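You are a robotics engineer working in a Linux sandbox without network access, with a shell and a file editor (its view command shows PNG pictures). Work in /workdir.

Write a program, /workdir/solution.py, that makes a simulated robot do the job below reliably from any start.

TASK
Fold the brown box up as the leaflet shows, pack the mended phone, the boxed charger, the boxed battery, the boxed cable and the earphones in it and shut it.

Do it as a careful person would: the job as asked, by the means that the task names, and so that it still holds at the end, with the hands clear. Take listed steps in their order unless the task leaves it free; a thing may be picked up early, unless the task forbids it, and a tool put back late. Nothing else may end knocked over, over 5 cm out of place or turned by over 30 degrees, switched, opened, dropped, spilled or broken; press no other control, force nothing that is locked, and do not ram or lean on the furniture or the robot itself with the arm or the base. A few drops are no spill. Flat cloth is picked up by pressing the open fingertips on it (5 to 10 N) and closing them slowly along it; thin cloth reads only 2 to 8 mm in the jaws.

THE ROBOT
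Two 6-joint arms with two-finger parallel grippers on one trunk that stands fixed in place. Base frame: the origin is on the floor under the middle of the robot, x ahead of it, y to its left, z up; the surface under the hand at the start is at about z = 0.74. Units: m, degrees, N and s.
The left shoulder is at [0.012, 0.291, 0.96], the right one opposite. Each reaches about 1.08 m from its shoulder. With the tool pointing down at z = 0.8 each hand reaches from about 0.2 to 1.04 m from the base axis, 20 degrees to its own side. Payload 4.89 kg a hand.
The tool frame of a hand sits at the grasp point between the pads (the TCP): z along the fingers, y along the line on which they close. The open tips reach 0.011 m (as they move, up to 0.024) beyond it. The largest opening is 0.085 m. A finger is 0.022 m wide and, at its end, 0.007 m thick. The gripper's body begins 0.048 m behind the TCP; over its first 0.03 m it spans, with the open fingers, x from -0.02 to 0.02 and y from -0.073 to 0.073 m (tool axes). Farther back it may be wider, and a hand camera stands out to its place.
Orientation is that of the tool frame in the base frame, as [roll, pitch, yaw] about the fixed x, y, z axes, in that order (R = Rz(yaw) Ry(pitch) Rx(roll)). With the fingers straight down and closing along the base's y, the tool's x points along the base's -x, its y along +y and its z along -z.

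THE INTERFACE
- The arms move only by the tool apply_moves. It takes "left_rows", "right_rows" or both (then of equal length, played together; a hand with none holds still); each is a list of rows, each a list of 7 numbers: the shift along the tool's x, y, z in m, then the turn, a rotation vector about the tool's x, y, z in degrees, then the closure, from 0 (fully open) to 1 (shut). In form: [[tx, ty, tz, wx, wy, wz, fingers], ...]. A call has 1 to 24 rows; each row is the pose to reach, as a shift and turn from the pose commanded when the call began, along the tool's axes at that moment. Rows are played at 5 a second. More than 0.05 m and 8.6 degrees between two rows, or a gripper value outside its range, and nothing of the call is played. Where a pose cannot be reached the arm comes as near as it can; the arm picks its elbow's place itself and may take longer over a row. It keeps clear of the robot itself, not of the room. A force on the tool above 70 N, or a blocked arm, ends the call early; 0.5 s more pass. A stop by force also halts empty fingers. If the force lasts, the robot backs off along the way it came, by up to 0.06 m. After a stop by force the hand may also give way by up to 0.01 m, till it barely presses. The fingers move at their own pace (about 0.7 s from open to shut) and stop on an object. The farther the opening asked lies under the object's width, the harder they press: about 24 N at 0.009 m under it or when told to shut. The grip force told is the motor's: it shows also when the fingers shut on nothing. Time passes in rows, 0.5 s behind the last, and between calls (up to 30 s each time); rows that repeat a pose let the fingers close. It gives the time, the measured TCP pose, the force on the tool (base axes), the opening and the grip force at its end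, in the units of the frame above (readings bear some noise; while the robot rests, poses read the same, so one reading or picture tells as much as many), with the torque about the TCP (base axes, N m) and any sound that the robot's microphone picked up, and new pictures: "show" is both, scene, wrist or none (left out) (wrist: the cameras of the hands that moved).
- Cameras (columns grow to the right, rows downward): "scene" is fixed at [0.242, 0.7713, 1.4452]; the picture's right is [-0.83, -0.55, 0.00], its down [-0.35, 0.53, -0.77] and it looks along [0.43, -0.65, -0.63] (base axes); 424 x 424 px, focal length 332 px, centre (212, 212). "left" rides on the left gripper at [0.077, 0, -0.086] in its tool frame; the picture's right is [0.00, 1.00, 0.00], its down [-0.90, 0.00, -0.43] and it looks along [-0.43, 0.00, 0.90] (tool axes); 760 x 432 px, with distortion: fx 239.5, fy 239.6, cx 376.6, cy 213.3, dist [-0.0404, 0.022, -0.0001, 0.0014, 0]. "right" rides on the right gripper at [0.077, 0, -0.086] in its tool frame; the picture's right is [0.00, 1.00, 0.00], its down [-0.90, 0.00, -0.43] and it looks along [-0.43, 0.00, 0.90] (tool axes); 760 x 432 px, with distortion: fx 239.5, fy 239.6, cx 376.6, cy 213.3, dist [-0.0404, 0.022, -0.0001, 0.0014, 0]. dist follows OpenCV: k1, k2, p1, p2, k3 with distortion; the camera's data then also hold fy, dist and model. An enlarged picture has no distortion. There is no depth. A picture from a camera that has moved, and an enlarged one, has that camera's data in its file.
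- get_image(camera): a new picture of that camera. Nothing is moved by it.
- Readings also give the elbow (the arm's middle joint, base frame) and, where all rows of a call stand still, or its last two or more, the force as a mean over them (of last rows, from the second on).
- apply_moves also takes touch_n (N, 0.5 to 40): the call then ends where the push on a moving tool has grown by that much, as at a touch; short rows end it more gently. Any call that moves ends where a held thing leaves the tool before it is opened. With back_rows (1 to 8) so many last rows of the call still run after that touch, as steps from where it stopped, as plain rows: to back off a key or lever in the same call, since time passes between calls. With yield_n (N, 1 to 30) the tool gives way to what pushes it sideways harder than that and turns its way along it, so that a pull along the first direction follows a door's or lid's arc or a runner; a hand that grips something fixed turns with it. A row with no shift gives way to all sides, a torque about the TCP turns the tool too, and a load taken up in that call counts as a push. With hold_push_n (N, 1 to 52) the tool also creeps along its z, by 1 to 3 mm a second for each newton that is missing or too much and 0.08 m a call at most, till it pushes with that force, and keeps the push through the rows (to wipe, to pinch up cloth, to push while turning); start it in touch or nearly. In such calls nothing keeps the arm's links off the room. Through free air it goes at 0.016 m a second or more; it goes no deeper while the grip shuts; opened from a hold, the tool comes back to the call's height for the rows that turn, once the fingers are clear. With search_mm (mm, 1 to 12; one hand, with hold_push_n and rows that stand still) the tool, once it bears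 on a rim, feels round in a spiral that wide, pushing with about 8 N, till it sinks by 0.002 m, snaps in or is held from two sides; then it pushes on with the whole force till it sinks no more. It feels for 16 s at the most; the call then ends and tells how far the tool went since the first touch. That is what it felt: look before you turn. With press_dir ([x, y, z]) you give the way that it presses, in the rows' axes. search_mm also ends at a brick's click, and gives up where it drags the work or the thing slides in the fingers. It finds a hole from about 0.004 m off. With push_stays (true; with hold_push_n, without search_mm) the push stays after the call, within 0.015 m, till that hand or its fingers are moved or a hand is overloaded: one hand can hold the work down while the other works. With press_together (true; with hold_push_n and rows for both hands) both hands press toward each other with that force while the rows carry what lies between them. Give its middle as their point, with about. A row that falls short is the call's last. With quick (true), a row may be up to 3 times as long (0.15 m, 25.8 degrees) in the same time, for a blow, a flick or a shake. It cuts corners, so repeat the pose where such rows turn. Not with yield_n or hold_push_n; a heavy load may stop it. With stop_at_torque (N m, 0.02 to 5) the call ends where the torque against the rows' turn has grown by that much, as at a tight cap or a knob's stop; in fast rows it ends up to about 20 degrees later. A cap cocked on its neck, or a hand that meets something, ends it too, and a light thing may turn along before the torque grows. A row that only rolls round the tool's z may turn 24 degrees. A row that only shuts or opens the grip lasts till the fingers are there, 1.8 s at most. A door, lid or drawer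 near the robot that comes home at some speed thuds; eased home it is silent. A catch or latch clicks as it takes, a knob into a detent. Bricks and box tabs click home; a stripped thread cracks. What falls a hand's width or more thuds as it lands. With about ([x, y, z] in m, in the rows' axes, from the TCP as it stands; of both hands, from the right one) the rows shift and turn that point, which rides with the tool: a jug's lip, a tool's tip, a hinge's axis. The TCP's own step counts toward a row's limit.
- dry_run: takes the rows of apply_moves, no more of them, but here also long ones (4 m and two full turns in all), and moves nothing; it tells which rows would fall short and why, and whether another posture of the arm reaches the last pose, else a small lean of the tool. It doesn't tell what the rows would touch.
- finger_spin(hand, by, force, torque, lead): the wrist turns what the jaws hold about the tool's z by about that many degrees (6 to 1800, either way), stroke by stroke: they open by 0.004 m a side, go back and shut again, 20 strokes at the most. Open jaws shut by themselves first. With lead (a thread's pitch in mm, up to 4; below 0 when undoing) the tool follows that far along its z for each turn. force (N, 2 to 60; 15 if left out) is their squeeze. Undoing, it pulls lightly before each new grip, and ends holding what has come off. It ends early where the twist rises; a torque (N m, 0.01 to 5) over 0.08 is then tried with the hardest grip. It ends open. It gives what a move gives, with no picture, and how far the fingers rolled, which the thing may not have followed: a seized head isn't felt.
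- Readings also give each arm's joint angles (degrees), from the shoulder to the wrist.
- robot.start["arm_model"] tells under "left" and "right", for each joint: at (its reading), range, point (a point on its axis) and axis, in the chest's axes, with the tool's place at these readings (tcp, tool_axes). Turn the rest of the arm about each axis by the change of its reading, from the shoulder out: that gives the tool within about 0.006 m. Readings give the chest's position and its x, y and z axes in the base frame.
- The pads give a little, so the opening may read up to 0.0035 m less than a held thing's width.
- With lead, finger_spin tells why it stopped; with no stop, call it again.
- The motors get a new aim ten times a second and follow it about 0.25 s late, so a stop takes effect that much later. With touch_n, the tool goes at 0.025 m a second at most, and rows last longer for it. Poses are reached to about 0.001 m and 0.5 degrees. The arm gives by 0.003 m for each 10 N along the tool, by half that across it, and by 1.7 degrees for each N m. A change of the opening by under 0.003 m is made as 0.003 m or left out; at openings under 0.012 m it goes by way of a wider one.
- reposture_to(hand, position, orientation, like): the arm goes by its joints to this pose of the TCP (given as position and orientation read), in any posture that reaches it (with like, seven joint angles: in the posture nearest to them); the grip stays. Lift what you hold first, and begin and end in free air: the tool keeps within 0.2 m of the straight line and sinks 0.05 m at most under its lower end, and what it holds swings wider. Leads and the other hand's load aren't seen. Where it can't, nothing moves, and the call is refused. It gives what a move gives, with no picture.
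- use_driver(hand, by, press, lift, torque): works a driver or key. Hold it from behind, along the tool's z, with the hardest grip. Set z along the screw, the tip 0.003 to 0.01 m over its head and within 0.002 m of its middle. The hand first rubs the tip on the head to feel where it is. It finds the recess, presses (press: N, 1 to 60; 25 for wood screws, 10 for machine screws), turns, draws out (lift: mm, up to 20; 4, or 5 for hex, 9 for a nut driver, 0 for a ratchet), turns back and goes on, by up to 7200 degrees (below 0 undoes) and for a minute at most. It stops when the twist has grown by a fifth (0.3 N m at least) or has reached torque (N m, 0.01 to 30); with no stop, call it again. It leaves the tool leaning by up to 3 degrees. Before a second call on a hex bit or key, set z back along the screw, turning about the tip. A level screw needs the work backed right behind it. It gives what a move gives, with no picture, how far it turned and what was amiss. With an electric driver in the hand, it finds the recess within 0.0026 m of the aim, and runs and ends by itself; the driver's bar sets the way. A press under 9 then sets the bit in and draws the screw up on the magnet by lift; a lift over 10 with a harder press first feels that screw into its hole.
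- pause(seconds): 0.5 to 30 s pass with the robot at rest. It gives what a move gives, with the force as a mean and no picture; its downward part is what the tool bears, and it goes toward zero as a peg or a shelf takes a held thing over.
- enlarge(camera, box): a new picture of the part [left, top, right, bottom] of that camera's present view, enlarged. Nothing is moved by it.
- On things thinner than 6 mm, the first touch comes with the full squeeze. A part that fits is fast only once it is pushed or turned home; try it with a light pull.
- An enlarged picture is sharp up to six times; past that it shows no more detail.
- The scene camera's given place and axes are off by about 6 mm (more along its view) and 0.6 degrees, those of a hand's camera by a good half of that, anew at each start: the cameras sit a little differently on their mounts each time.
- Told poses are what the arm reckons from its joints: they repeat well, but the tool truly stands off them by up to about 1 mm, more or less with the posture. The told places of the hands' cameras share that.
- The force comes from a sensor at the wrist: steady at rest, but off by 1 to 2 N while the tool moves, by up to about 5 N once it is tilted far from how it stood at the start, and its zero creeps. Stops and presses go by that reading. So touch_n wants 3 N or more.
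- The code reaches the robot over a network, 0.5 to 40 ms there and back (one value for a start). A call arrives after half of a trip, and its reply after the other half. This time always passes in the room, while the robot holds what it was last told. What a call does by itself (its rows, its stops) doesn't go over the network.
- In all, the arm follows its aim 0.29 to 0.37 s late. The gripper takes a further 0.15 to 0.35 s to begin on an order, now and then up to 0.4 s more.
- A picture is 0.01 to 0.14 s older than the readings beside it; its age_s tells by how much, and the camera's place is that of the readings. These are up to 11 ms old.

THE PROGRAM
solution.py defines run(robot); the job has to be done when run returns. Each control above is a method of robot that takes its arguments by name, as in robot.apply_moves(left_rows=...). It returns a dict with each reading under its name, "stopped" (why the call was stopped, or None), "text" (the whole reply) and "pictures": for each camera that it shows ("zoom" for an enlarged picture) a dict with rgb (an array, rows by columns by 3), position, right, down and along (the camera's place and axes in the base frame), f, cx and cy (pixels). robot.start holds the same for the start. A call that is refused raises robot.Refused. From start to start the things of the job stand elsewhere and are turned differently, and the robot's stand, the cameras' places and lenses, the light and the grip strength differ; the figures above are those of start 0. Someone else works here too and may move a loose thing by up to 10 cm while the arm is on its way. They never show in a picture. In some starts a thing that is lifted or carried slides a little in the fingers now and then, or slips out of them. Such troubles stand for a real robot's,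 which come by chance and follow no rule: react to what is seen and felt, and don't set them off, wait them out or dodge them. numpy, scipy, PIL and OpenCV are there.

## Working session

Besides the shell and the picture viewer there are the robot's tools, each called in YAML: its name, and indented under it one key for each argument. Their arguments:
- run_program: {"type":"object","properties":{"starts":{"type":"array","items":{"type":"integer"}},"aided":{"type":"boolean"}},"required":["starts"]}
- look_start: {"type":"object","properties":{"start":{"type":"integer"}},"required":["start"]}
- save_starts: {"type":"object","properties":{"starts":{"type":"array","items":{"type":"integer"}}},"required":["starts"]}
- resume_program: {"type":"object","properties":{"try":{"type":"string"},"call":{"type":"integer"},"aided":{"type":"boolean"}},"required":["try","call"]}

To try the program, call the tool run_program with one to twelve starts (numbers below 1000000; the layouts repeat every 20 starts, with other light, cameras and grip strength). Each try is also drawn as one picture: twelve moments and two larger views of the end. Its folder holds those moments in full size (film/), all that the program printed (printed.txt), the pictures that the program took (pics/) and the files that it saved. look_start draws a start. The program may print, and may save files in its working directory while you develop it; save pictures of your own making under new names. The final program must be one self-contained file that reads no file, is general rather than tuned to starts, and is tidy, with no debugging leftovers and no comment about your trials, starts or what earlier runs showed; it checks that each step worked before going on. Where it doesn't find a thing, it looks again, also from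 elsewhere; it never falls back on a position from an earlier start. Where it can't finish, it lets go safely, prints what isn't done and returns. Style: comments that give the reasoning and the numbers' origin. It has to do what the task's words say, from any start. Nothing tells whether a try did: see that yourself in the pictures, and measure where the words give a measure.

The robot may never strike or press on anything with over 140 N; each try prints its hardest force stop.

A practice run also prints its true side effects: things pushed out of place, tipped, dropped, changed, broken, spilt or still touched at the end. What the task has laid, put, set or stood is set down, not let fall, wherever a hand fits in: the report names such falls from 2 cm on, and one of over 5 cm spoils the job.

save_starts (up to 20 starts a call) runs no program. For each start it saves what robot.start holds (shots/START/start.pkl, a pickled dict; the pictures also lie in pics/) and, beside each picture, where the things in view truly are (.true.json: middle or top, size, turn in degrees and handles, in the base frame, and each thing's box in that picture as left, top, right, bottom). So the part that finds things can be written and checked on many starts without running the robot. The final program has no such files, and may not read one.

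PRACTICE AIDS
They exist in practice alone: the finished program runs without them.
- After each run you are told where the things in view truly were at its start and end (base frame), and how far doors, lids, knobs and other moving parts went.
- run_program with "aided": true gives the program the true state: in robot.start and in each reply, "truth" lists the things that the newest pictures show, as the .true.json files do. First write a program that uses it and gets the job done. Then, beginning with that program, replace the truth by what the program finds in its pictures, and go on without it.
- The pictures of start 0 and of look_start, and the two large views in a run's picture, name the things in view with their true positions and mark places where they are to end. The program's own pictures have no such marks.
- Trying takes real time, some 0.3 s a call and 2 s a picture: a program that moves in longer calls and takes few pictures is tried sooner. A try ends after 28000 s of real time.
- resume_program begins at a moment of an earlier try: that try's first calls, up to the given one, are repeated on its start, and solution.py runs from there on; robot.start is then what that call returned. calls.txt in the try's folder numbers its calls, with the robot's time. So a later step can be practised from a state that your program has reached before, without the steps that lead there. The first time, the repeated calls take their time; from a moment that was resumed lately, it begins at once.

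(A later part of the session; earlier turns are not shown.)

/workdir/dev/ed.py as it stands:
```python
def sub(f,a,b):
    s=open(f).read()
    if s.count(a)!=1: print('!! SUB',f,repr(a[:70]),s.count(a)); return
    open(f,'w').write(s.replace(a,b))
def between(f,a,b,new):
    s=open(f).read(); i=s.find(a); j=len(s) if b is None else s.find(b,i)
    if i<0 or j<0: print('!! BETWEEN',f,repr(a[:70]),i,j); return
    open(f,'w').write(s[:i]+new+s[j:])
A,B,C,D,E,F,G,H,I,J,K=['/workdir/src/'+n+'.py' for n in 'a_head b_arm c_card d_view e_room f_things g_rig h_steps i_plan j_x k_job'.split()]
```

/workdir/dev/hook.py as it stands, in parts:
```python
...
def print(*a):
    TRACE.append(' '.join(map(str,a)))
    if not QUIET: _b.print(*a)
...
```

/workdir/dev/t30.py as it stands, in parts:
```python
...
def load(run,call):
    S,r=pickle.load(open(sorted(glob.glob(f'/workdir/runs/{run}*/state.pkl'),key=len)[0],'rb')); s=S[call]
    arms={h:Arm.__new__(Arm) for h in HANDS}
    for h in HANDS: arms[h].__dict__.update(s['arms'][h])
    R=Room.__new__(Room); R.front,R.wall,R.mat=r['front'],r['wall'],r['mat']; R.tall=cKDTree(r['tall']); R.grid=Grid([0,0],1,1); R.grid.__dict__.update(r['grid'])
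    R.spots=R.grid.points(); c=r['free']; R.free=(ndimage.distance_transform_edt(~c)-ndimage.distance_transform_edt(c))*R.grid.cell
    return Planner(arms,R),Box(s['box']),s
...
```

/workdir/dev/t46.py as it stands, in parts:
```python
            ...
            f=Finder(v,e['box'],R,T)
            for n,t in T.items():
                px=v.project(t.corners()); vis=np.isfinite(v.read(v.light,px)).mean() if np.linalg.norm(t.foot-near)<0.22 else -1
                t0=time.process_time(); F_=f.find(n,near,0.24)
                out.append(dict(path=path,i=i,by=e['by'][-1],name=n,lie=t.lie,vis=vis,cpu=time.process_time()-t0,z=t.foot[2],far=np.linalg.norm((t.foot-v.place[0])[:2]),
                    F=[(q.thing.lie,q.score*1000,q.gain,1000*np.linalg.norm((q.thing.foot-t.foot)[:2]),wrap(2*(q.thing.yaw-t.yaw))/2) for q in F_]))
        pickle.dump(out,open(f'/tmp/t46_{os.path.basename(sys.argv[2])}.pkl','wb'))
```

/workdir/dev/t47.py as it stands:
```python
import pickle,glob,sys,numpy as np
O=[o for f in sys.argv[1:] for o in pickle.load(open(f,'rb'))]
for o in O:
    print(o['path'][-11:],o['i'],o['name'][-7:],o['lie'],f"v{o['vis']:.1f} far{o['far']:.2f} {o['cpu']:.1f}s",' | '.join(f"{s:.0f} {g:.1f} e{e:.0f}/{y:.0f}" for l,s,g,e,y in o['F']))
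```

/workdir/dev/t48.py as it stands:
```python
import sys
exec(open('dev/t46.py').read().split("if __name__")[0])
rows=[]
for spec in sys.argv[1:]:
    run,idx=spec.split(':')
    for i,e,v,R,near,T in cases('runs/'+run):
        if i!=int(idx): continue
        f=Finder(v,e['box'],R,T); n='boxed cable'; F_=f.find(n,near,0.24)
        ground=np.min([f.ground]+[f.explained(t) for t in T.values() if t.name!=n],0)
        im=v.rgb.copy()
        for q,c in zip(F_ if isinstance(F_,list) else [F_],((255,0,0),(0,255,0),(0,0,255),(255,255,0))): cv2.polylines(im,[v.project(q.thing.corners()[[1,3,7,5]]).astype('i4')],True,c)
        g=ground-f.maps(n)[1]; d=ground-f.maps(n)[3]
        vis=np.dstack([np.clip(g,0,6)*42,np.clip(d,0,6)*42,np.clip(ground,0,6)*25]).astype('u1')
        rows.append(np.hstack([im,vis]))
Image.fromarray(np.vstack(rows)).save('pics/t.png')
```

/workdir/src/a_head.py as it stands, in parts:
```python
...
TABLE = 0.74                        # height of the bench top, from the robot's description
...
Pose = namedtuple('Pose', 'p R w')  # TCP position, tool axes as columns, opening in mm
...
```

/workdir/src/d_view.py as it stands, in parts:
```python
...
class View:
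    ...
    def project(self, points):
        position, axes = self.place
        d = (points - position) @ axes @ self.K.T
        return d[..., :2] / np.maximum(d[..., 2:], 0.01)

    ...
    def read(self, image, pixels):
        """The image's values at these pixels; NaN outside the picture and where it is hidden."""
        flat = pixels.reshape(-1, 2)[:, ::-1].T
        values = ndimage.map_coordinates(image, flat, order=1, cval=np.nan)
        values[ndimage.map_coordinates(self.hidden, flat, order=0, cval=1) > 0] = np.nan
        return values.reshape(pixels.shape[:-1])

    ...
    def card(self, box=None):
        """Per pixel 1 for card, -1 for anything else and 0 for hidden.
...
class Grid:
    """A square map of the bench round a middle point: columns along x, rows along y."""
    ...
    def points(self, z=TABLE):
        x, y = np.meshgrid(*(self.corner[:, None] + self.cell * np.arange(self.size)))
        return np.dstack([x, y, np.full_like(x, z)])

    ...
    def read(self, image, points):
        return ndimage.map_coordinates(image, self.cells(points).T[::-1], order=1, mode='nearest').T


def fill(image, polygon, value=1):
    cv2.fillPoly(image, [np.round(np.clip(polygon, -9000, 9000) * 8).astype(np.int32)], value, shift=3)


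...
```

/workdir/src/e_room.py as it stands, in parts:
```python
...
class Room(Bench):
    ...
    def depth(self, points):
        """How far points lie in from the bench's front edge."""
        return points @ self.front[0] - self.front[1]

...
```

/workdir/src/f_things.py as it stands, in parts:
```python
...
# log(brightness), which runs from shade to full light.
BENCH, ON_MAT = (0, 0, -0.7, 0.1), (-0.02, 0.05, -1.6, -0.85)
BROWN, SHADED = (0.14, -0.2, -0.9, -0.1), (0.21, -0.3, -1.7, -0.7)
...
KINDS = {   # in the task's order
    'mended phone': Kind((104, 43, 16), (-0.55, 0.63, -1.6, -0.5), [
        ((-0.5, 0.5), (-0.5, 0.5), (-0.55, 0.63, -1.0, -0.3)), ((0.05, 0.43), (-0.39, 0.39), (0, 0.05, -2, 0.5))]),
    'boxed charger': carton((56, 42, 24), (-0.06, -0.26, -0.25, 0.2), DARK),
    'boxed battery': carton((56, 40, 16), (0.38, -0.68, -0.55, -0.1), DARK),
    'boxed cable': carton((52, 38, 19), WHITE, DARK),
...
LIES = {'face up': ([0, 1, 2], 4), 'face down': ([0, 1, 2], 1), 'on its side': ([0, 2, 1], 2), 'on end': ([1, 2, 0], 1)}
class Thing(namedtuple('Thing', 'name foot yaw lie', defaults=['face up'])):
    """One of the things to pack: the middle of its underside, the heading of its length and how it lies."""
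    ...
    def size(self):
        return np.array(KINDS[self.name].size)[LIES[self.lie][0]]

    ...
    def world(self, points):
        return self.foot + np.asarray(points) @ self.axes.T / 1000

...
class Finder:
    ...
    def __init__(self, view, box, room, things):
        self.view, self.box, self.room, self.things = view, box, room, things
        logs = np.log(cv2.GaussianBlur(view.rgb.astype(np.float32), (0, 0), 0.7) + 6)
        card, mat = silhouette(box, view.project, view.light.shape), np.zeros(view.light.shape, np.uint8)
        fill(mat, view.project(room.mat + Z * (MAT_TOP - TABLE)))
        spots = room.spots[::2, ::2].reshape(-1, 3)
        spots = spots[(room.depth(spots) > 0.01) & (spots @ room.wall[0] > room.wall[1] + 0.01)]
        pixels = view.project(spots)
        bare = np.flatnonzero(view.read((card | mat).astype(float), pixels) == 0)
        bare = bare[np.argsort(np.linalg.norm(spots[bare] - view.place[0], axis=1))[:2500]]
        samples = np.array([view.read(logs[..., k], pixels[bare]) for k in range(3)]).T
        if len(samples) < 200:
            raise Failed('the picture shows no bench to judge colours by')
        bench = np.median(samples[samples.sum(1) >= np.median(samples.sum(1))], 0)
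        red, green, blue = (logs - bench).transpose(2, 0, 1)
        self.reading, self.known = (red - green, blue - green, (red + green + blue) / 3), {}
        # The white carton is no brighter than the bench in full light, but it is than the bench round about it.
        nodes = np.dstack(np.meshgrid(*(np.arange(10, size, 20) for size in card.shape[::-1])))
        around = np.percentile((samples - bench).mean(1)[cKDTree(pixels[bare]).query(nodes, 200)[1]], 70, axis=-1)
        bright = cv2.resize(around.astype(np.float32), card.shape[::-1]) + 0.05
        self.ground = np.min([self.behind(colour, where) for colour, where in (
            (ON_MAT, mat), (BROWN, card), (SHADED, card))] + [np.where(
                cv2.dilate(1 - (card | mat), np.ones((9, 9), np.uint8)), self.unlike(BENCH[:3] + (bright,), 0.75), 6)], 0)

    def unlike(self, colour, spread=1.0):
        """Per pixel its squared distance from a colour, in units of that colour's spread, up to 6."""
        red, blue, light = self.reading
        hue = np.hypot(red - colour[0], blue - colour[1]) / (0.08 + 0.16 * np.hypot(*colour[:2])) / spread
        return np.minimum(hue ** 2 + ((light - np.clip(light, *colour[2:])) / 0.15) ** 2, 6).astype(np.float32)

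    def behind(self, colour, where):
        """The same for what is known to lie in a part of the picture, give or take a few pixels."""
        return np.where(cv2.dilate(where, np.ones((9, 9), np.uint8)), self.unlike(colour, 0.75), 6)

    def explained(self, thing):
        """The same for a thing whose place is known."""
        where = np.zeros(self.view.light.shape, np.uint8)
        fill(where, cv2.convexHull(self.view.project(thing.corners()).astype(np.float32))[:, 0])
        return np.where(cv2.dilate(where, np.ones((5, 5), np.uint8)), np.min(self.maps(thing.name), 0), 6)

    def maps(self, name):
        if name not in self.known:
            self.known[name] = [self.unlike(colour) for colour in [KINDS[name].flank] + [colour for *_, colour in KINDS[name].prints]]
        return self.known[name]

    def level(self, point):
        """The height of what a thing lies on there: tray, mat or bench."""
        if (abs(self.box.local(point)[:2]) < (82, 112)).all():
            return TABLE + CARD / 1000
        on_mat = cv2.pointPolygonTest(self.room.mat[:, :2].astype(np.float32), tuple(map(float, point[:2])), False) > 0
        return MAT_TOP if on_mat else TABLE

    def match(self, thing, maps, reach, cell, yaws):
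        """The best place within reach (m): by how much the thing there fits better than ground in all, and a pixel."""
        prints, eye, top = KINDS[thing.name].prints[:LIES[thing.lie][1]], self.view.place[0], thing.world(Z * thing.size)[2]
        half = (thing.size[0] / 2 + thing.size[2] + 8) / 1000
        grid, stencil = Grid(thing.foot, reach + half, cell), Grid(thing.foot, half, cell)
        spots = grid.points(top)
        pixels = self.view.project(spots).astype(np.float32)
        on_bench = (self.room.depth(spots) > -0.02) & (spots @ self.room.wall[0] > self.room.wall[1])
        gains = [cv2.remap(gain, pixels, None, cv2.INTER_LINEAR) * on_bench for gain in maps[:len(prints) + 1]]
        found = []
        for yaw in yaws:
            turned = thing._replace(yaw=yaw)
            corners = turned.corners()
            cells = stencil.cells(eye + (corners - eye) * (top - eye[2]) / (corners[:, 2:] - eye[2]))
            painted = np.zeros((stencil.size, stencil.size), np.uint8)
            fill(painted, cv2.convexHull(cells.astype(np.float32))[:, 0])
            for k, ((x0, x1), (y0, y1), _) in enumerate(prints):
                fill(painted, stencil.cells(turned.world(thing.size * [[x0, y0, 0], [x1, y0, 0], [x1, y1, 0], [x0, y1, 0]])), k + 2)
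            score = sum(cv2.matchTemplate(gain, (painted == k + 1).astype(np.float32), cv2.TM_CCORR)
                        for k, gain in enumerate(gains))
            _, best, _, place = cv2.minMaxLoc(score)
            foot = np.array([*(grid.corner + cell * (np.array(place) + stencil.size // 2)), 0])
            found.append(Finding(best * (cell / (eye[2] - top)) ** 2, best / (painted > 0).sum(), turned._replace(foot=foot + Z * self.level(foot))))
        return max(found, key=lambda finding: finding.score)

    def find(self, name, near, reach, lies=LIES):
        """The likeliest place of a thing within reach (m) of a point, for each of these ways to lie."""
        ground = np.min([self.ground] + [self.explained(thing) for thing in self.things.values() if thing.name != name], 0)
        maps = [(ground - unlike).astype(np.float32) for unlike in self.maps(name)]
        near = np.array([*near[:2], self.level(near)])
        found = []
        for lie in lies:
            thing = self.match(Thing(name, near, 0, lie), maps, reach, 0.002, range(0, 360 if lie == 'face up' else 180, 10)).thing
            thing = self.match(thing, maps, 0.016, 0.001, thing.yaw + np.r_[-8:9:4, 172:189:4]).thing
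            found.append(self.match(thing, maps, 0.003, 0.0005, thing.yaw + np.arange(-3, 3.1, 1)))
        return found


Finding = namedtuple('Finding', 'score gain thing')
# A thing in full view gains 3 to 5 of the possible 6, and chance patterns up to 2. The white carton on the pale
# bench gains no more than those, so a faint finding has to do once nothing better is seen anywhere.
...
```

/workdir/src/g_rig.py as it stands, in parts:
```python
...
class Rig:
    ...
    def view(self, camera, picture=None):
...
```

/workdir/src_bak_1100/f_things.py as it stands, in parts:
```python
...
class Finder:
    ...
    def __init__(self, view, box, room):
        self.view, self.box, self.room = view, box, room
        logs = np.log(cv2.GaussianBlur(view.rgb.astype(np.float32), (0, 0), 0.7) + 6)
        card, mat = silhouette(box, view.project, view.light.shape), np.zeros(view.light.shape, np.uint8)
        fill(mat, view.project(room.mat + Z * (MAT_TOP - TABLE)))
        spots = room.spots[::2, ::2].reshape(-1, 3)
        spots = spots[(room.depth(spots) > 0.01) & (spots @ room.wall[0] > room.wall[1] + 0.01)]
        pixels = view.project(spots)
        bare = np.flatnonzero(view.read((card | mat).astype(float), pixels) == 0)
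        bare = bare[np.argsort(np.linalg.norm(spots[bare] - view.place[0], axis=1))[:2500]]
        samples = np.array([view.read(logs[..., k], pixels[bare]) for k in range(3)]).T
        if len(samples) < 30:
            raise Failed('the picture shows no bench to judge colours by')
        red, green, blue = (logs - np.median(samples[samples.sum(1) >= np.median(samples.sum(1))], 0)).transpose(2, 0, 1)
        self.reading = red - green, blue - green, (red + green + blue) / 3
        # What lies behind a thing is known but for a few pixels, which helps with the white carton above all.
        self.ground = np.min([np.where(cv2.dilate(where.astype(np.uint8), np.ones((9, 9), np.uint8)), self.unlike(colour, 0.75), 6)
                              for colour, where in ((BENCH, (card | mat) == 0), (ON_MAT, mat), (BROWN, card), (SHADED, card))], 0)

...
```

View /workdir/pics/t.png

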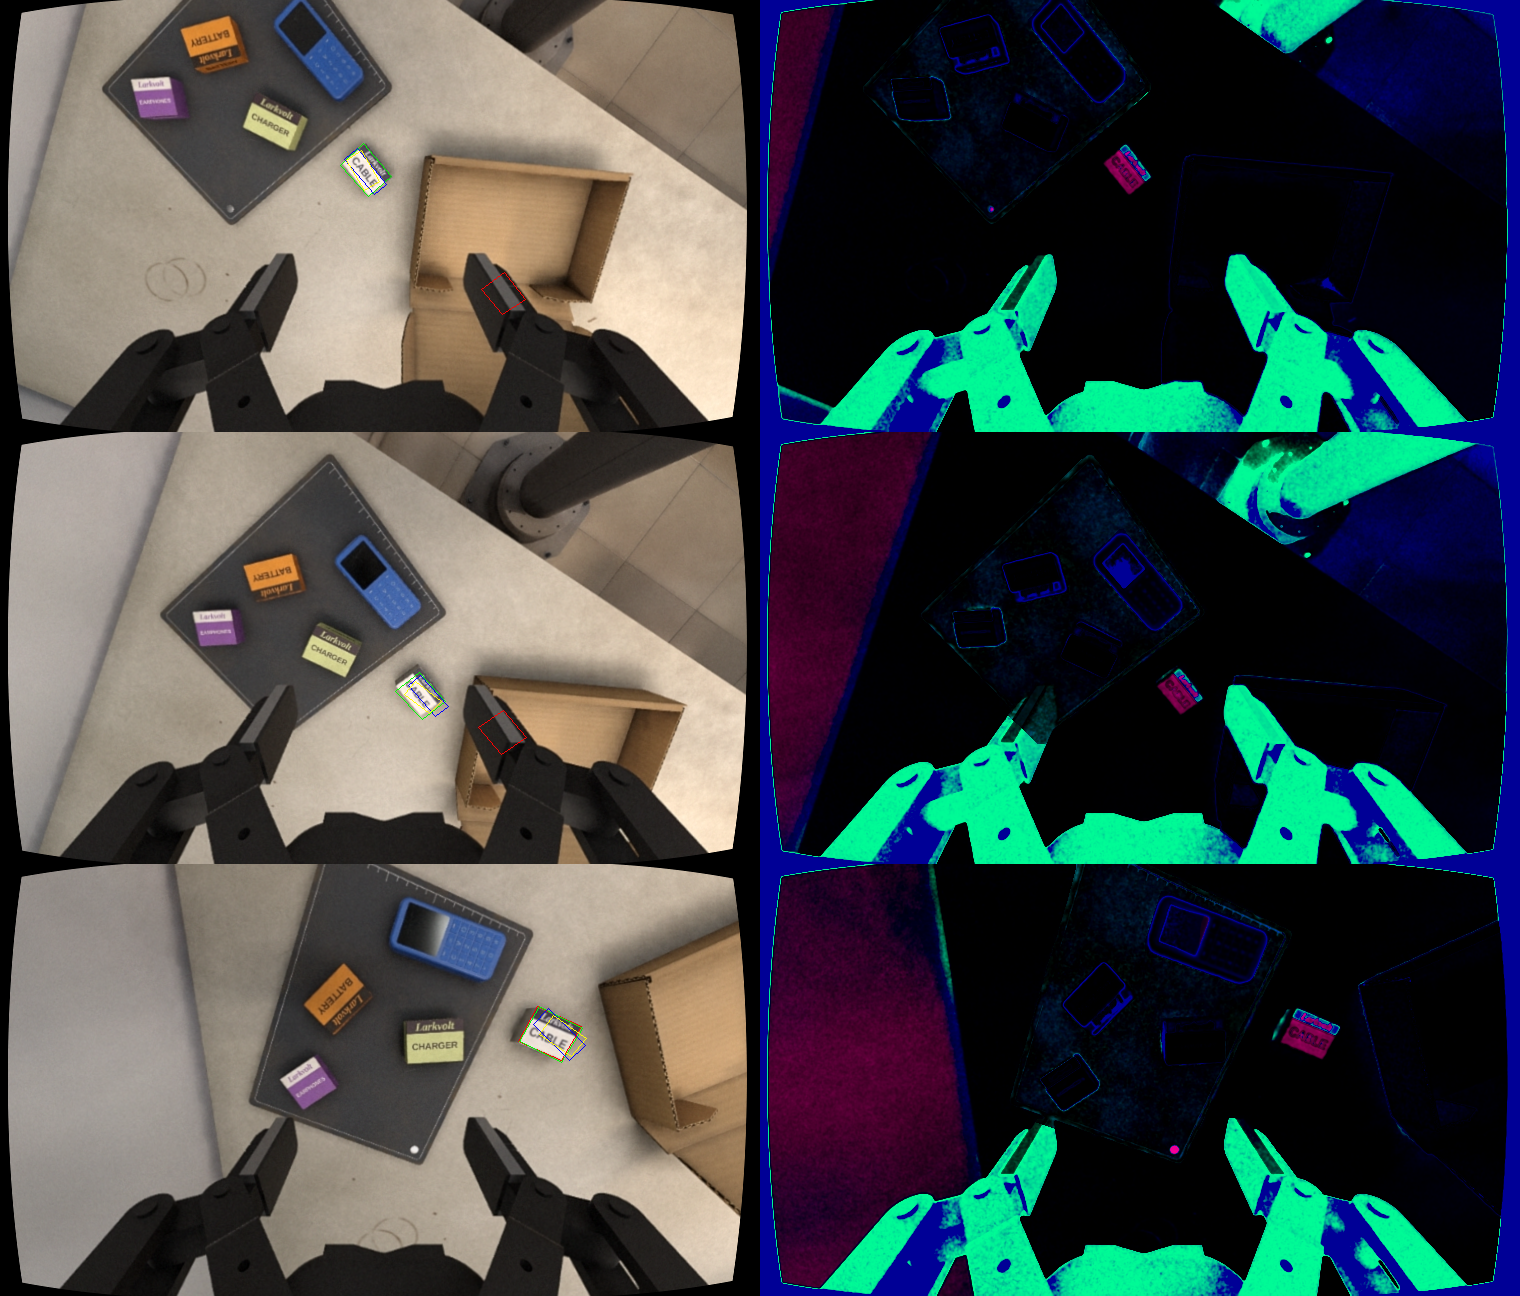

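```bash
cd /workdir && cat > /tmp/e.py <<'E'
exec(open('/workdir/dev/ed.py').read())
between(F,"        # The white carton is no brighter","    def unlike",'''        # The white carton is no brighter than the bench in full light, but it is than the bench round about it.
        nodes = np.dstack(np.meshgrid(*(np.arange(10, size, 20) for size in card.shape[::-1])))
        around = np.percentile((samples - bench).mean(1)[cKDTree(pixels[bare]).query(nodes, 200)[1]], 70, axis=-1)
        glare = np.maximum(self.reading[2] - cv2.resize(around, card.shape[::-1]) - 0.06, 0) / 0.07
        self.ground = np.min([self.behind(ON_MAT, mat), self.behind(BROWN, card), self.behind(SHADED, card),
                              self.behind(BENCH, 1 - (card | mat)) + glare ** 2], 0)
        self.fingers = (view.hidden > 0) & (self.unlike(FINGER) < 4)

''')
sub(F,"BENCH, ON_MAT = (0, 0, -0.7, 0.1), (-0.02, 0.05, -1.6, -0.85)","BENCH, ON_MAT, FINGER = (0, 0, -0.7, 0.4), (-0.02, 0.05, -1.6, -0.85), (0, 0.05, -4, -0.5)")
sub(F,"        maps = [(ground - unlike).astype(np.float32) for unlike in self.maps(name)]","        maps = [np.minimum(ground - unlike, 6 * ~self.fingers).astype(np.float32) for unlike in self.maps(name)]")
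sub(F,"[self.unlike(colour) for colour in [KINDS[name].flank] + [colour for *_, colour in KINDS[name].prints]]","[self.unlike(KINDS[name].flank, 1.4)] + [self.unlike(colour) for *_, colour in KINDS[name].prints]")
E
python3 /tmp/e.py; (python3 dev/t46.py 1 runs/089_start25; python3 dev/t46.py 3 runs/088_start2[04567] ) & python3 dev/t46.py 3 runs/088_start28 runs/088_start3* runs/077_start{7,17}; wait;  python3 dev/t47.py /tmp/t46_089_start25.pkl | grep cable
cat > dev/t49.py <<'E'
import pickle,glob,sys,numpy as np
O=[o for f in sys.argv[1:] for o in pickle.load(open(f,'rb'))]
LI=['face up','face down','on its side','on end']
def line(o): return f"{o['path'][-11:]} {o['i']} {o['by']} {o['name'][-7:]} {o['lie']} v{o['vis']:.1f} far{o['far']:.2f} z{o['z']:.3f} "+' | '.join(f"{s:.0f} {g:.1f} e{e:.0f}/{y:.0f}" for l,s,g,e,y in o['F'])
for n in sorted({o['name'] for o in O}):
    V=[o for o in O if o['name']==n and o['vis']>=0.7 and o['z']<0.76]
    own=np.array([o['F'][LI.index(o['lie'])][1:] for o in V]); oth=np.array([max(f[1] for f in o['F'] if f[0]!=o['lie']) for o in V])
    print(n,len(V),'gain',np.percentile(own[:,1],[0,5,50]).round(1),'err',np.percentile(own[:,2],[50,90,100]).round(1),'ratio',np.percentile(oth/np.maximum(own[:,0],1),[50,90,99,100]).round(2))
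print('bad')
for o in O:
    b=max(o['F'],key=lambda f:f[1]*(1 if f[0]=='face up' else .9))
    if o['z']<0.76 and ((b[2]>1.6 and (b[0]!=o['lie'] or b[3]>7)) or (o['vis']>=.9 and b[2]<2.4)): print(line(o))
E
python3 dev/t49.py /tmp/t46_088*.pkl
```

```text
089_start25 0 d cable face up v1.0 far0.10 0.6s 173 4.4 e2/1 | 147 3.8 e1/2 | 137 4.5 e8/1 | 142 4.9 e9/5
089_start25 1 d cable on its side v1.0 far0.18 0.6s 48 1.1 e11/2 | 51 1.2 e22/9 | 79 1.9 e1/0 | 64 1.6 e8/12
089_start25 2 d cable on its side v1.0 far0.01 0.6s 33 1.1 e224/-72 | 48 2.1 e8/-3 | 56 4.3 e0/-1 | 43 4.1 e5/0
089_start25 3 d cable on its side v1.0 far0.13 0.6s 39 1.3 e9/1 | 53 1.7 e18/-1 | 60 2.4 e1/1 | 55 2.2 e1/-4
089_start25 4 d cable face up v1.0 far0.18 0.6s 111 2.8 e1/-1 | 104 2.6 e2/-4 | 106 2.9 e6/-20 | 103 3.1 e14/-10
089_start25 5 d cable face up v1.0 far0.02 0.6s 80 3.5 e0/-1 | 70 3.1 e2/2 | 60 4.3 e5/1 | 54 4.6 e5/2
089_start25 6 d cable face up v1.0 far0.13 0.6s 86 2.9 e0/-1 | 85 2.8 e7/3 | 71 3.4 e5/2 | 80 3.6 e7/12
089_start25 7 d cable on end v1.0 far0.18 0.6s 51 1.2 e19/-10 | 54 1.2 e28/-21 | 79 1.9 e16/-3 | 85 2.1 e1/1
089_start25 8 d cable on end v1.0 far0.02 0.6s 33 1.1 e226/78 | 44 2.0 e11/0 | 53 4.0 e7/0 | 55 5.0 e1/1
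089_start25 9 d cable on end v1.0 far0.13 0.6s 26 0.8 e243/53 | 55 1.8 e24/0 | 61 2.9 e13/0 | 62 3.1 e2/1
boxed battery 27 gain [0.5 0.8 3.3] err [ 1.6 22.9 31.5] ratio [0.89 1.01 1.08 1.09]
boxed cable 25 gain [3.  3.2 4.4] err [ 1.8  9.5 19.2] ratio [0.88 1.   2.01 2.18]
boxed charger 19 gain [2.2 2.3 4. ] err [1.3 3.  4.1] ratio [0.83 0.9  0.92 0.93]
earphones 21 gain [3.5 4.  5.1] err [1.3 3.  3.4] ratio [0.72 0.8  0.85 0.86]
mended phone 22 gain [2.3 3.2 3.9] err [1.6 2.3 8.5] ratio [0.79 0.99 1.   1.01]
bad
088_start24 68 bring battery face up v1.0 far0.21 z0.743 212 2.0 e5/0 | 200 1.9 e15/2 | 128 1.3 e10/-18 | 96 0.9 e27/-19
088_start25 68 bring battery face up v1.0 far0.24 z0.743 169 0.9 e31/4 | 174 0.9 e30/-4 | 73 0.3 e6/-25 | -205 -0.7 e28/18
088_start25 71 pick d cable face down v0.4 far0.14 z0.740 151 1.6 e9/8 | 153 1.6 e8/-90 | 148 1.8 e11/-2 | 146 1.4 e24/-87
088_start25 92 look d cable face down v-1.0 far0.23 z0.740 94 3.0 e15/8 | 136 4.4 e13/0 | 95 3.9 e2/13 | 130 4.2 e7/-39
088_start25 104 bring d cable face down v0.8 far0.21 z0.740 341 2.4 e20/8 | 485 3.5 e19/0 | 425 2.2 e11/88 | 290 1.4 e21/-86
088_start25 107 look battery face up v-1.0 far0.30 z0.743 0 0.0 e472/23 | 0 0.0 e252/85 | 0 0.0 e286/4 | 41 1.6 e41/-39
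088_start25 110 look battery face up v0.8 far0.22 z0.743 106 2.3 e21/-2 | 111 2.4 e21/22 | 100 2.9 e6/-7 | 112 2.7 e11/-17
088_start26 54 pick d cable face up v0.0 far0.20 z0.746 131 1.2 e133/15 | 132 1.2 e132/18 | 205 1.7 e116/-88 | 314 2.2 e116/-88
088_start26 61 bring charger face up v1.0 far0.19 z0.743 660 2.2 e0/1 | 549 1.9 e1/1 | 378 1.4 e36/0 | 266 0.8 e54/-4
088_start26 61 bring battery face up v1.0 far0.25 z0.743 186 0.8 e27/4 | 202 0.9 e28/5 | 55 0.2 e213/61 | -299 -0.7 e190/63
088_start26 61 bring d cable face up v1.0 far0.12 z0.743 596 3.0 e13/1 | 561 2.8 e14/0 | 822 1.7 e332/-85 | 863 1.7 e289/73
088_start27 53 bring d cable face up v-1.0 far0.53 z0.746 302 2.3 e406/54 | 186 1.6 e356/11 | 420 2.6 e421/-88 | 321 2.0 e379/-77
088_start27 58 pick d cable face up v0.5 far0.09 z0.746 262 1.8 e324/-51 | 257 1.9 e320/-39 | 557 2.9 e155/-47 | 456 3.3 e148/73
088_start27 63 pick d cable face up v1.0 far0.11 z0.746 857 4.9 e3/-1 | 506 2.1 e190/-56 | 1466 4.3 e177/-16 | 1870 5.0 e153/-36
088_start27 70 bring d cable face up v0.2 far0.07 z0.743 629 2.9 e243/-55 | 627 2.9 e241/-56 | 1069 4.1 e229/21 | 1532 5.0 e213/21
088_start28 49 bring d cable face up v-1.0 far0.51 z0.746 355 2.8 e413/-62 | 358 3.1 e415/84 | 470 3.8 e427/42 | 714 4.0 e415/22
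088_start28 54 pick d cable face up v0.0 far0.20 z0.746 100 0.9 e206/42 | 89 0.8 e316/32 | 252 1.7 e115/23 | 274 1.8 e125/82
088_start28 61 bring d phone face up v0.9 far0.16 z0.743 1002 3.2 e8/-1 | 926 3.0 e8/-2 | 741 2.3 e13/6 | 195 0.1 e303/-74
088_start28 61 bring charger face up v1.0 far0.18 z0.743 526 2.3 e1/1 | 403 1.8 e0/-1 | 262 1.1 e23/-17 | 220 1.0 e47/-3
088_start28 61 bring battery face up v1.0 far0.25 z0.743 96 0.5 e25/6 | 67 0.4 e27/6 | -244 -0.7 e31/87 | -81 -0.4 e66/5
088_start28 61 bring d cable face up v1.0 far0.12 z0.743 468 3.1 e12/-1 | 415 2.7 e12/-1 | 310 2.1 e2/-24 | 293 1.4 e8/-82Traceback (most recent call last):
  File "/workdir/dev/t46.py", line 25, in <module>
    f=Finder(v,e['box'],R,T)
  File "/workdir/src/f_things.py", line 100, in __init__
    raise Failed('the picture shows no bench to judge colours by')
Failed: the picture shows no bench to judge colours by
```

```bash
cd /workdir && cat > /tmp/e.py <<'E'
exec(open('/workdir/dev/ed.py').read())
sub(F,"if len(samples) < 200:","if len(samples) < 30:")
sub(F,".query(nodes, 200)[1]]",".query(nodes, min(len(bare), 200))[1]]")
E
python3 /tmp/e.py; sed -n '84,125p' src/f_things.py; python3 dev/t48.py 088_start27:63 088_start28:49 088_start26:61
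```

```text
class Finder:
    """Finds the things in one picture, each by sliding its coloured outline over the picture as seen from above."""

    def __init__(self, view, box, room, things):
        self.view, self.box, self.room, self.things = view, box, room, things
        logs = np.log(cv2.GaussianBlur(view.rgb.astype(np.float32), (0, 0), 0.7) + 6)
        card, mat = silhouette(box, view.project, view.light.shape), np.zeros(view.light.shape, np.uint8)
        fill(mat, view.project(room.mat + Z * (MAT_TOP - TABLE)))
        spots = room.spots[::2, ::2].reshape(-1, 3)
        spots = spots[(room.depth(spots) > 0.01) & (spots @ room.wall[0] > room.wall[1] + 0.01)]
        pixels = view.project(spots)
        bare = np.flatnonzero(view.read((card | mat).astype(float), pixels) == 0)
        bare = bare[np.argsort(np.linalg.norm(spots[bare] - view.place[0], axis=1))[:2500]]
        samples = np.array([view.read(logs[..., k], pixels[bare]) for k in range(3)]).T
        if len(samples) < 30:
            raise Failed('the picture shows no bench to judge colours by')
        bench = np.median(samples[samples.sum(1) >= np.median(samples.sum(1))], 0)
        red, green, blue = (logs - bench).transpose(2, 0, 1)
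        self.reading, self.known = (red - green, blue - green, (red + green + blue) / 3), {}
        # The white carton is no brighter than the bench in full light, but it is than the bench round about it.
        nodes = np.dstack(np.meshgrid(*(np.arange(10, size, 20) for size in card.shape[::-1])))
        around = np.percentile((samples - bench).mean(1)[cKDTree(pixels[bare]).query(nodes, min(len(bare), 200))[1]], 70, axis=-1)
        glare = np.maximum(self.reading[2] - cv2.resize(around, card.shape[::-1]) - 0.06, 0) / 0.07
        self.ground = np.min([self.behind(ON_MAT, mat), self.behind(BROWN, card), self.behind(SHADED, card),
                              self.behind(BENCH, 1 - (card | mat)) + glare ** 2], 0)
        self.fingers = (view.hidden > 0) & (self.unlike(FINGER) < 4)

    def unlike(self, colour, spread=1.0):
        """Per pixel its squared distance from a colour, in units of that colour's spread, up to 6."""
        red, blue, light = self.reading
        hue = np.hypot(red - colour[0], blue - colour[1]) / (0.08 + 0.16 * np.hypot(*colour[:2])) / spread
        return np.minimum(hue ** 2 + ((light - np.clip(light, *colour[2:])) / 0.15) ** 2, 6).astype(np.float32)

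    def behind(self, colour, where):
        """The same for what is known to lie in a part of the picture, give or take a few pixels."""
        return np.where(cv2.dilate(where, np.ones((9, 9), np.uint8)), self.unlike(colour, 0.75), 6)

    def explained(self, thing):
        """The same for a thing whose place is known."""
        where = np.zeros(self.view.light.shape, np.uint8)
        fill(where, cv2.convexHull(self.view.project(thing.corners()).astype(np.float32))[:, 0])
```

View /workdir/pics/t.png

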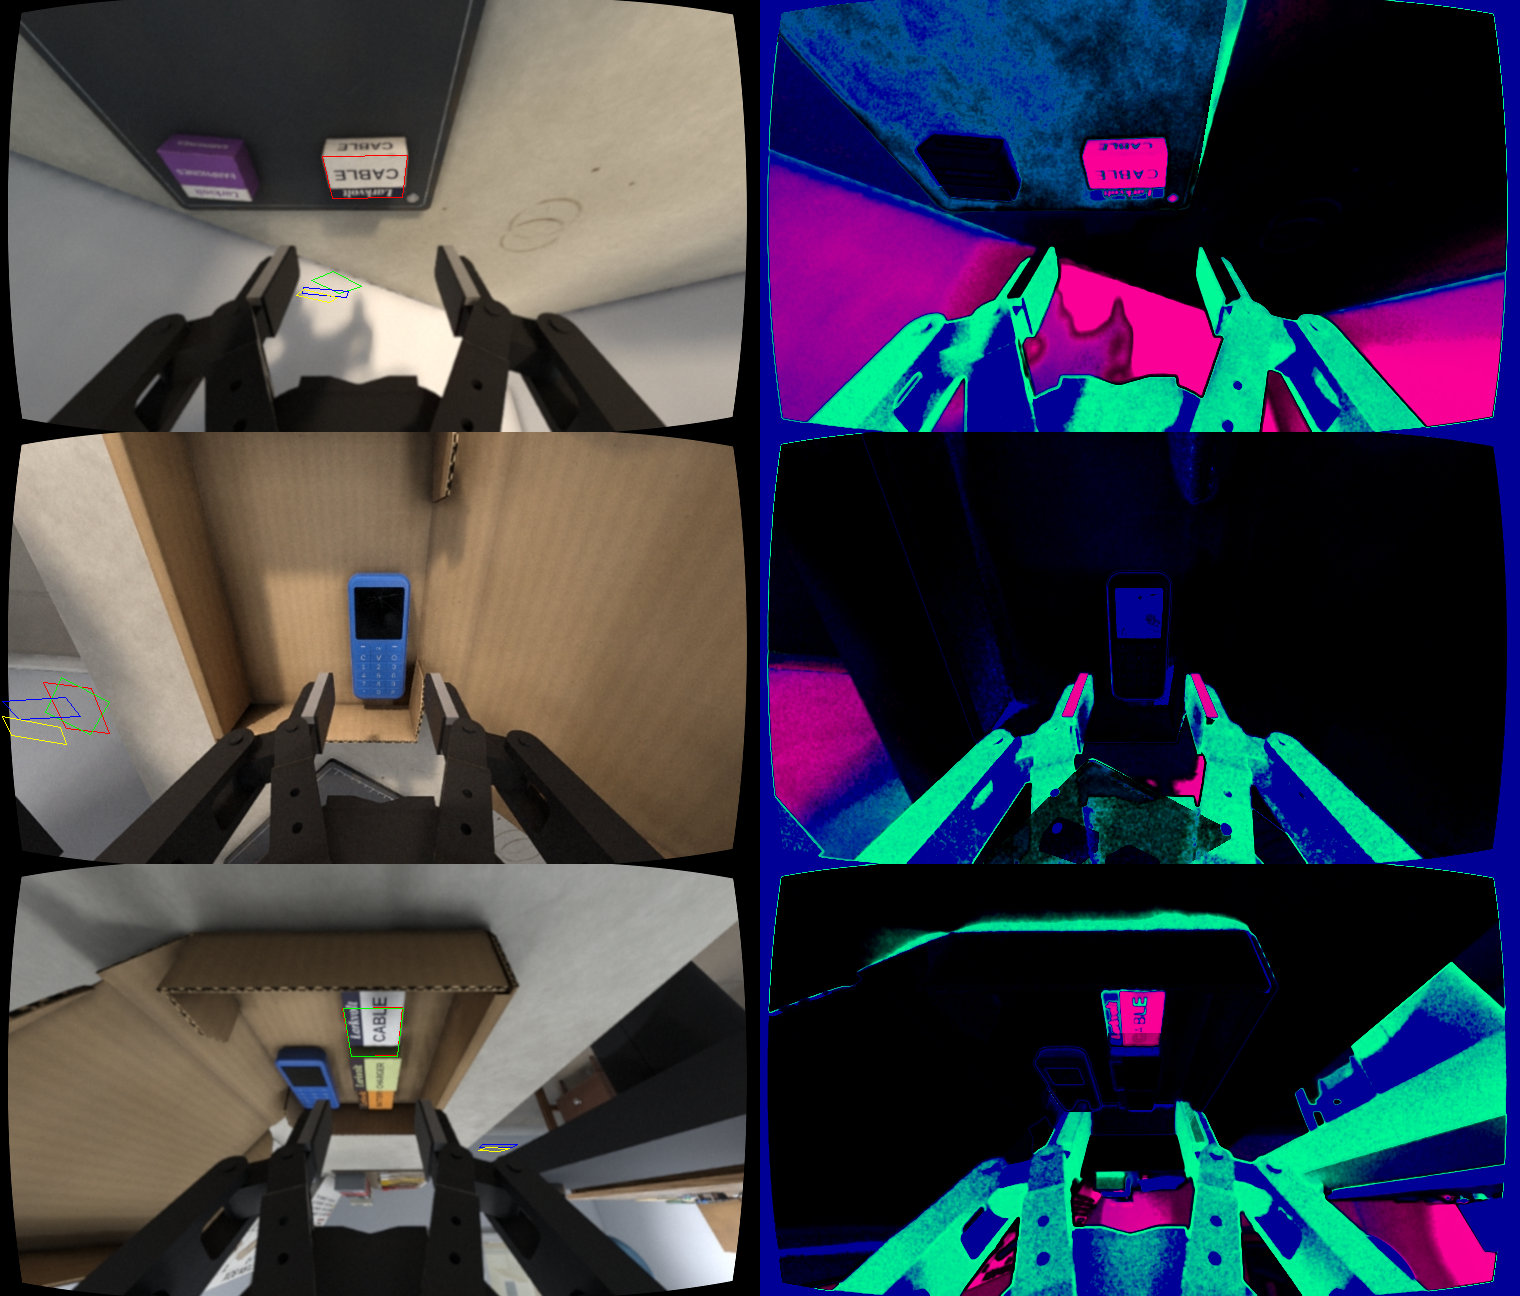

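```bash
cd /workdir && cat > /tmp/e.py <<'E'
exec(open('/workdir/dev/ed.py').read())
between(F,"    def match(self","Finding = namedtuple",'''    def match(self, thing, maps, reach, cell, yaws):
        """The best place within reach (m). The thing's colour has to fill its outline and to end there."""
        prints, eye, top = KINDS[thing.name].prints[:LIES[thing.lie][1]], self.view.place[0], thing.world(Z * thing.size)[2]
        half = (thing.size[0] / 2 + thing.size[2] + 16) / 1000
        grid, stencil = Grid(thing.foot, reach + half, cell), Grid(thing.foot, half, cell)
        spots = grid.points(top)
        pixels = self.view.project(spots).astype(np.float32)
        on_bench = (self.room.depth(spots) > -0.02) & (spots @ self.room.wall[0] > self.room.wall[1])
        gains = [cv2.remap(gain, pixels, None, cv2.INTER_LINEAR) for gain in maps[:len(prints) + 1]]
        gains = [-1.5 * np.maximum(gains[1], 0)] + [gain * on_bench for gain in gains]
        found = []
        for yaw in yaws:
            turned = thing._replace(yaw=yaw)
            corners = turned.corners()
            cells = stencil.cells(eye + (corners - eye) * (top - eye[2]) / (corners[:, 2:] - eye[2]))
            painted = np.zeros((stencil.size, stencil.size), np.uint8)
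            fill(painted, cv2.convexHull(cells.astype(np.float32))[:, 0], 2)
            outside = cell * cv2.distanceTransform(2 - painted, cv2.DIST_L2, 3)
            painted[(outside > 0.004) & (outside < 0.011)] = 1
            for k, ((x0, x1), (y0, y1), _) in enumerate(prints):
                fill(painted, stencil.cells(turned.world(thing.size * [[x0, y0, 0], [x1, y0, 0], [x1, y1, 0], [x0, y1, 0]])), k + 3)
            score = sum(cv2.matchTemplate(gain, (painted == k + 1).astype(np.float32), cv2.TM_CCORR)
                        for k, gain in enumerate(gains))
            _, best, _, place = cv2.minMaxLoc(score)
            foot = np.array([*(grid.corner + cell * (np.array(place) + stencil.size // 2)), 0])
            found.append(Finding(best * (cell / (eye[2] - top)) ** 2, best / (painted > 1).sum(),
                                 turned._replace(foot=foot + Z * self.level(foot))))
        return max(found, key=lambda finding: finding.score)

    def find(self, name, near, reach, lies=LIES):
        """The likeliest place of a thing within reach (m) of a point, for each of these ways to lie."""
        ground = np.min([self.ground] + [self.explained(thing) for thing in self.things.values() if thing.name != name], 0)
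        maps = [np.minimum(ground - unlike, 6 * ~self.fingers).astype(np.float32) for unlike in self.maps(name)]
        near = np.array([*near[:2], self.level(near)])
        found = []
        for lie in lies:
            thing = self.match(Thing(name, near, 0, lie), maps, reach, 0.002, range(0, 360 if lie == 'face up' else 180, 10)).thing
            thing = self.match(thing, maps, 0.016, 0.001, thing.yaw + np.r_[-8:9:4, 172:189:4]).thing
            found.append(self.match(thing, maps, 0.003, 0.0005, thing.yaw + np.arange(-3, 3.1, 1)))
        return found


''')
sub('/workdir/dev/t46.py',"""            for n,t in T.items():
                px""","""            reach=0.24; TT=T
            if 'overlook' in e['by']: near=v.place[0]*[1,1,0]+Z*TABLE
            else:
                tcp=Pose(*e['at'][e['camera']]); tip=tcp.p+0.02*tcp.R[:,2]; n=min(T,key=lambda n:np.linalg.norm((T[n].foot-tip)[:2])); TT={n:T[n]}; near=T[n].foot; reach=0.04
            for n,t in TT.items():
                px""")
sub('/workdir/dev/t46.py',"f.find(n,near,0.24)","f.find(n,near,reach)")
sub('/workdir/dev/t46.py',"F=[(q.thing","F=[(q.thing") 
E
python3 /tmp/e.py; rm /tmp/t46_*; export OPENBLAS_NUM_THREADS=1; (python3 dev/t46.py 1 runs/089_start25; python3 dev/t46.py 1 runs/088_start2[0467] runs/088_start39;python3 dev/t46.py 3 runs/088_start25 ) & python3 dev/t46.py 1 runs/088_start28 runs/088_start3[02356] runs/077_start{7,17}; wait;  python3 dev/t47.py /tmp/t46_089_start25.pkl | grep cable; python3 dev/t49.py /tmp/t46_08*.pkl
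```

```text
089_start25 0 d cable face up v1.0 far0.10 1.1s 168 4.3 e2/2 | 144 3.7 e1/2 | 132 4.3 e6/0 | 140 4.8 e9/6
089_start25 1 d cable on its side v1.0 far0.18 1.1s 48 1.1 e10/2 | 51 1.2 e22/9 | 79 1.9 e1/0 | 64 1.6 e8/12
089_start25 2 d cable on its side v1.0 far0.01 1.1s 33 1.1 e223/-72 | 48 2.1 e8/-3 | 56 4.3 e0/-1 | 40 3.8 e1/-3
089_start25 3 d cable on its side v1.0 far0.13 1.0s 39 1.3 e9/2 | 53 1.7 e18/2 | 60 2.4 e1/1 | 55 2.2 e0/-4
089_start25 4 d cable face up v1.0 far0.18 1.1s 111 2.8 e1/-1 | 104 2.6 e2/-4 | 105 2.9 e5/-20 | 103 3.0 e12/-10
089_start25 5 d cable face up v1.0 far0.02 1.1s 80 3.5 e1/-1 | 71 3.2 e2/3 | 52 3.7 e4/1 | 48 4.1 e2/5
089_start25 6 d cable face up v1.0 far0.13 1.1s 86 2.9 e0/-1 | 85 2.8 e7/3 | 67 3.1 e3/2 | 79 3.6 e8/12
089_start25 7 d cable on end v1.0 far0.18 1.1s 51 1.2 e19/-10 | 54 1.2 e29/-21 | 79 1.9 e16/-3 | 85 2.1 e1/1
089_start25 8 d cable on end v1.0 far0.02 1.1s 32 1.1 e225/78 | 44 2.0 e11/0 | 53 4.0 e7/0 | 55 5.0 e1/1
089_start25 9 d cable on end v1.0 far0.13 1.0s 26 0.8 e243/53 | 55 1.8 e25/0 | 61 2.9 e13/0 | 62 3.1 e2/1
boxed battery 76 gain [2.2 2.7 3.7] err [1.2 2.3 5.6] ratio [0.83 0.96 1.09 1.1 ]
boxed cable 78 gain [1.9 2.9 4.4] err [ 1.6  3.6 14.1] ratio [0.89 0.97 1.03 1.08]
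boxed charger 76 gain [2.2 3.  4.3] err [1.2 2.3 3.4] ratio [0.83 0.89 0.98 1.04]
earphones 71 gain [3.5 4.3 5.2] err [1.1 2.3 3.5] ratio [0.73 0.78 0.97 0.99]
mended phone 72 gain [3.2 3.5 4.1] err [1.3 2.1 2.7] ratio [0.74 0.95 1.01 1.01]
bad
088_start26 61 bring d cable face up v1.0 far0.12 z0.743 597 3.0 e14/-1 | 561 2.8 e14/2 | 359 1.7 e3/-23 | 256 1.3 e22/-9
088_start27 61 bring battery face up v1.0 far0.09 z0.743 274 2.3 e6/0 | 184 1.5 e6/-1 | 189 2.2 e15/-21 | 289 2.3 e10/39
088_start25 57 look battery face up v-1.0 far0.30 z0.743 0 0.0 e482/-57 | 0 0.0 e366/78 | 49 1.3 e20/-23 | 68 1.6 e24/15
088_start25 83 look battery face up v-1.0 far0.30 z0.743 0 0.0 e474/9 | 0 0.0 e343/-23 | 51 1.3 e21/-23 | 72 1.7 e23/16
088_start25 110 look battery face up v-1.0 far0.22 z0.743 104 2.2 e21/-3 | 111 2.4 e20/22 | 105 2.9 e4/-13 | 98 2.8 e15/-7
088_start28 61 bring d cable face up v1.0 far0.12 z0.743 469 3.1 e11/-1 | 416 2.8 e12/0 | 303 2.0 e2/-26 | 291 1.6 e11/-30
088_start32 60 look battery face up v-1.0 far0.28 z0.743 93 1.9 e11/0 | 87 1.8 e13/-2 | 85 1.9 e10/0 | 84 1.8 e26/-3
088_start36 53 look d cable face up v1.0 far0.18 z0.746 158 3.4 e10/5 | 117 2.6 e4/3 | 138 3.1 e3/-1 | 80 1.9 e18/-10
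088_start36 73 look battery face up v1.0 far0.03 z0.743 63 2.2 e1/2 | 33 1.1 e0/2 | 57 3.4 e3/3 | 52 3.7 e2/2
/077_start7 60 bring charger face up v1.0 far0.07 z0.743 266 2.2 e3/-1 | 230 1.9 e3/1 | 234 2.1 e9/2 | 237 2.3 e17/-2
/077_start7 61 look d cable face up v-1.0 far0.45 z0.746 30 0.7 e522/29 | 21 0.6 e568/-30 | 95 2.8 e371/23 | 114 2.8 e372/-9
077_start17 65 bring d cable face up v1.0 far0.12 z0.743 622 3.1 e14/0 | 571 2.9 e15/1 | 600 2.2 e4/89 | 541 1.8 e15/85
089_start25 1 look d cable on its side v1.0 far0.18 z0.740 48 1.1 e10/2 | 51 1.2 e22/9 | 79 1.9 e1/0 | 64 1.6 e8/12
089_start25 3 look d cable on its side v1.0 far0.13 z0.740 39 1.3 e9/2 | 53 1.7 e18/2 | 60 2.4 e1/1 | 55 2.2 e0/-4
089_start25 7 look d cable on end v1.0 far0.18 z0.740 51 1.2 e19/-10 | 54 1.2 e29/-21 | 79 1.9 e16/-3 | 85 2.1 e1/1
089_start25 8 look rphones on end v-1.0 far0.27 z0.746 0 0.0 e256/-11 | 0 0.0 e302/-2 | 79 3.9 e1/-42 | 71 3.0 e1/-63
```

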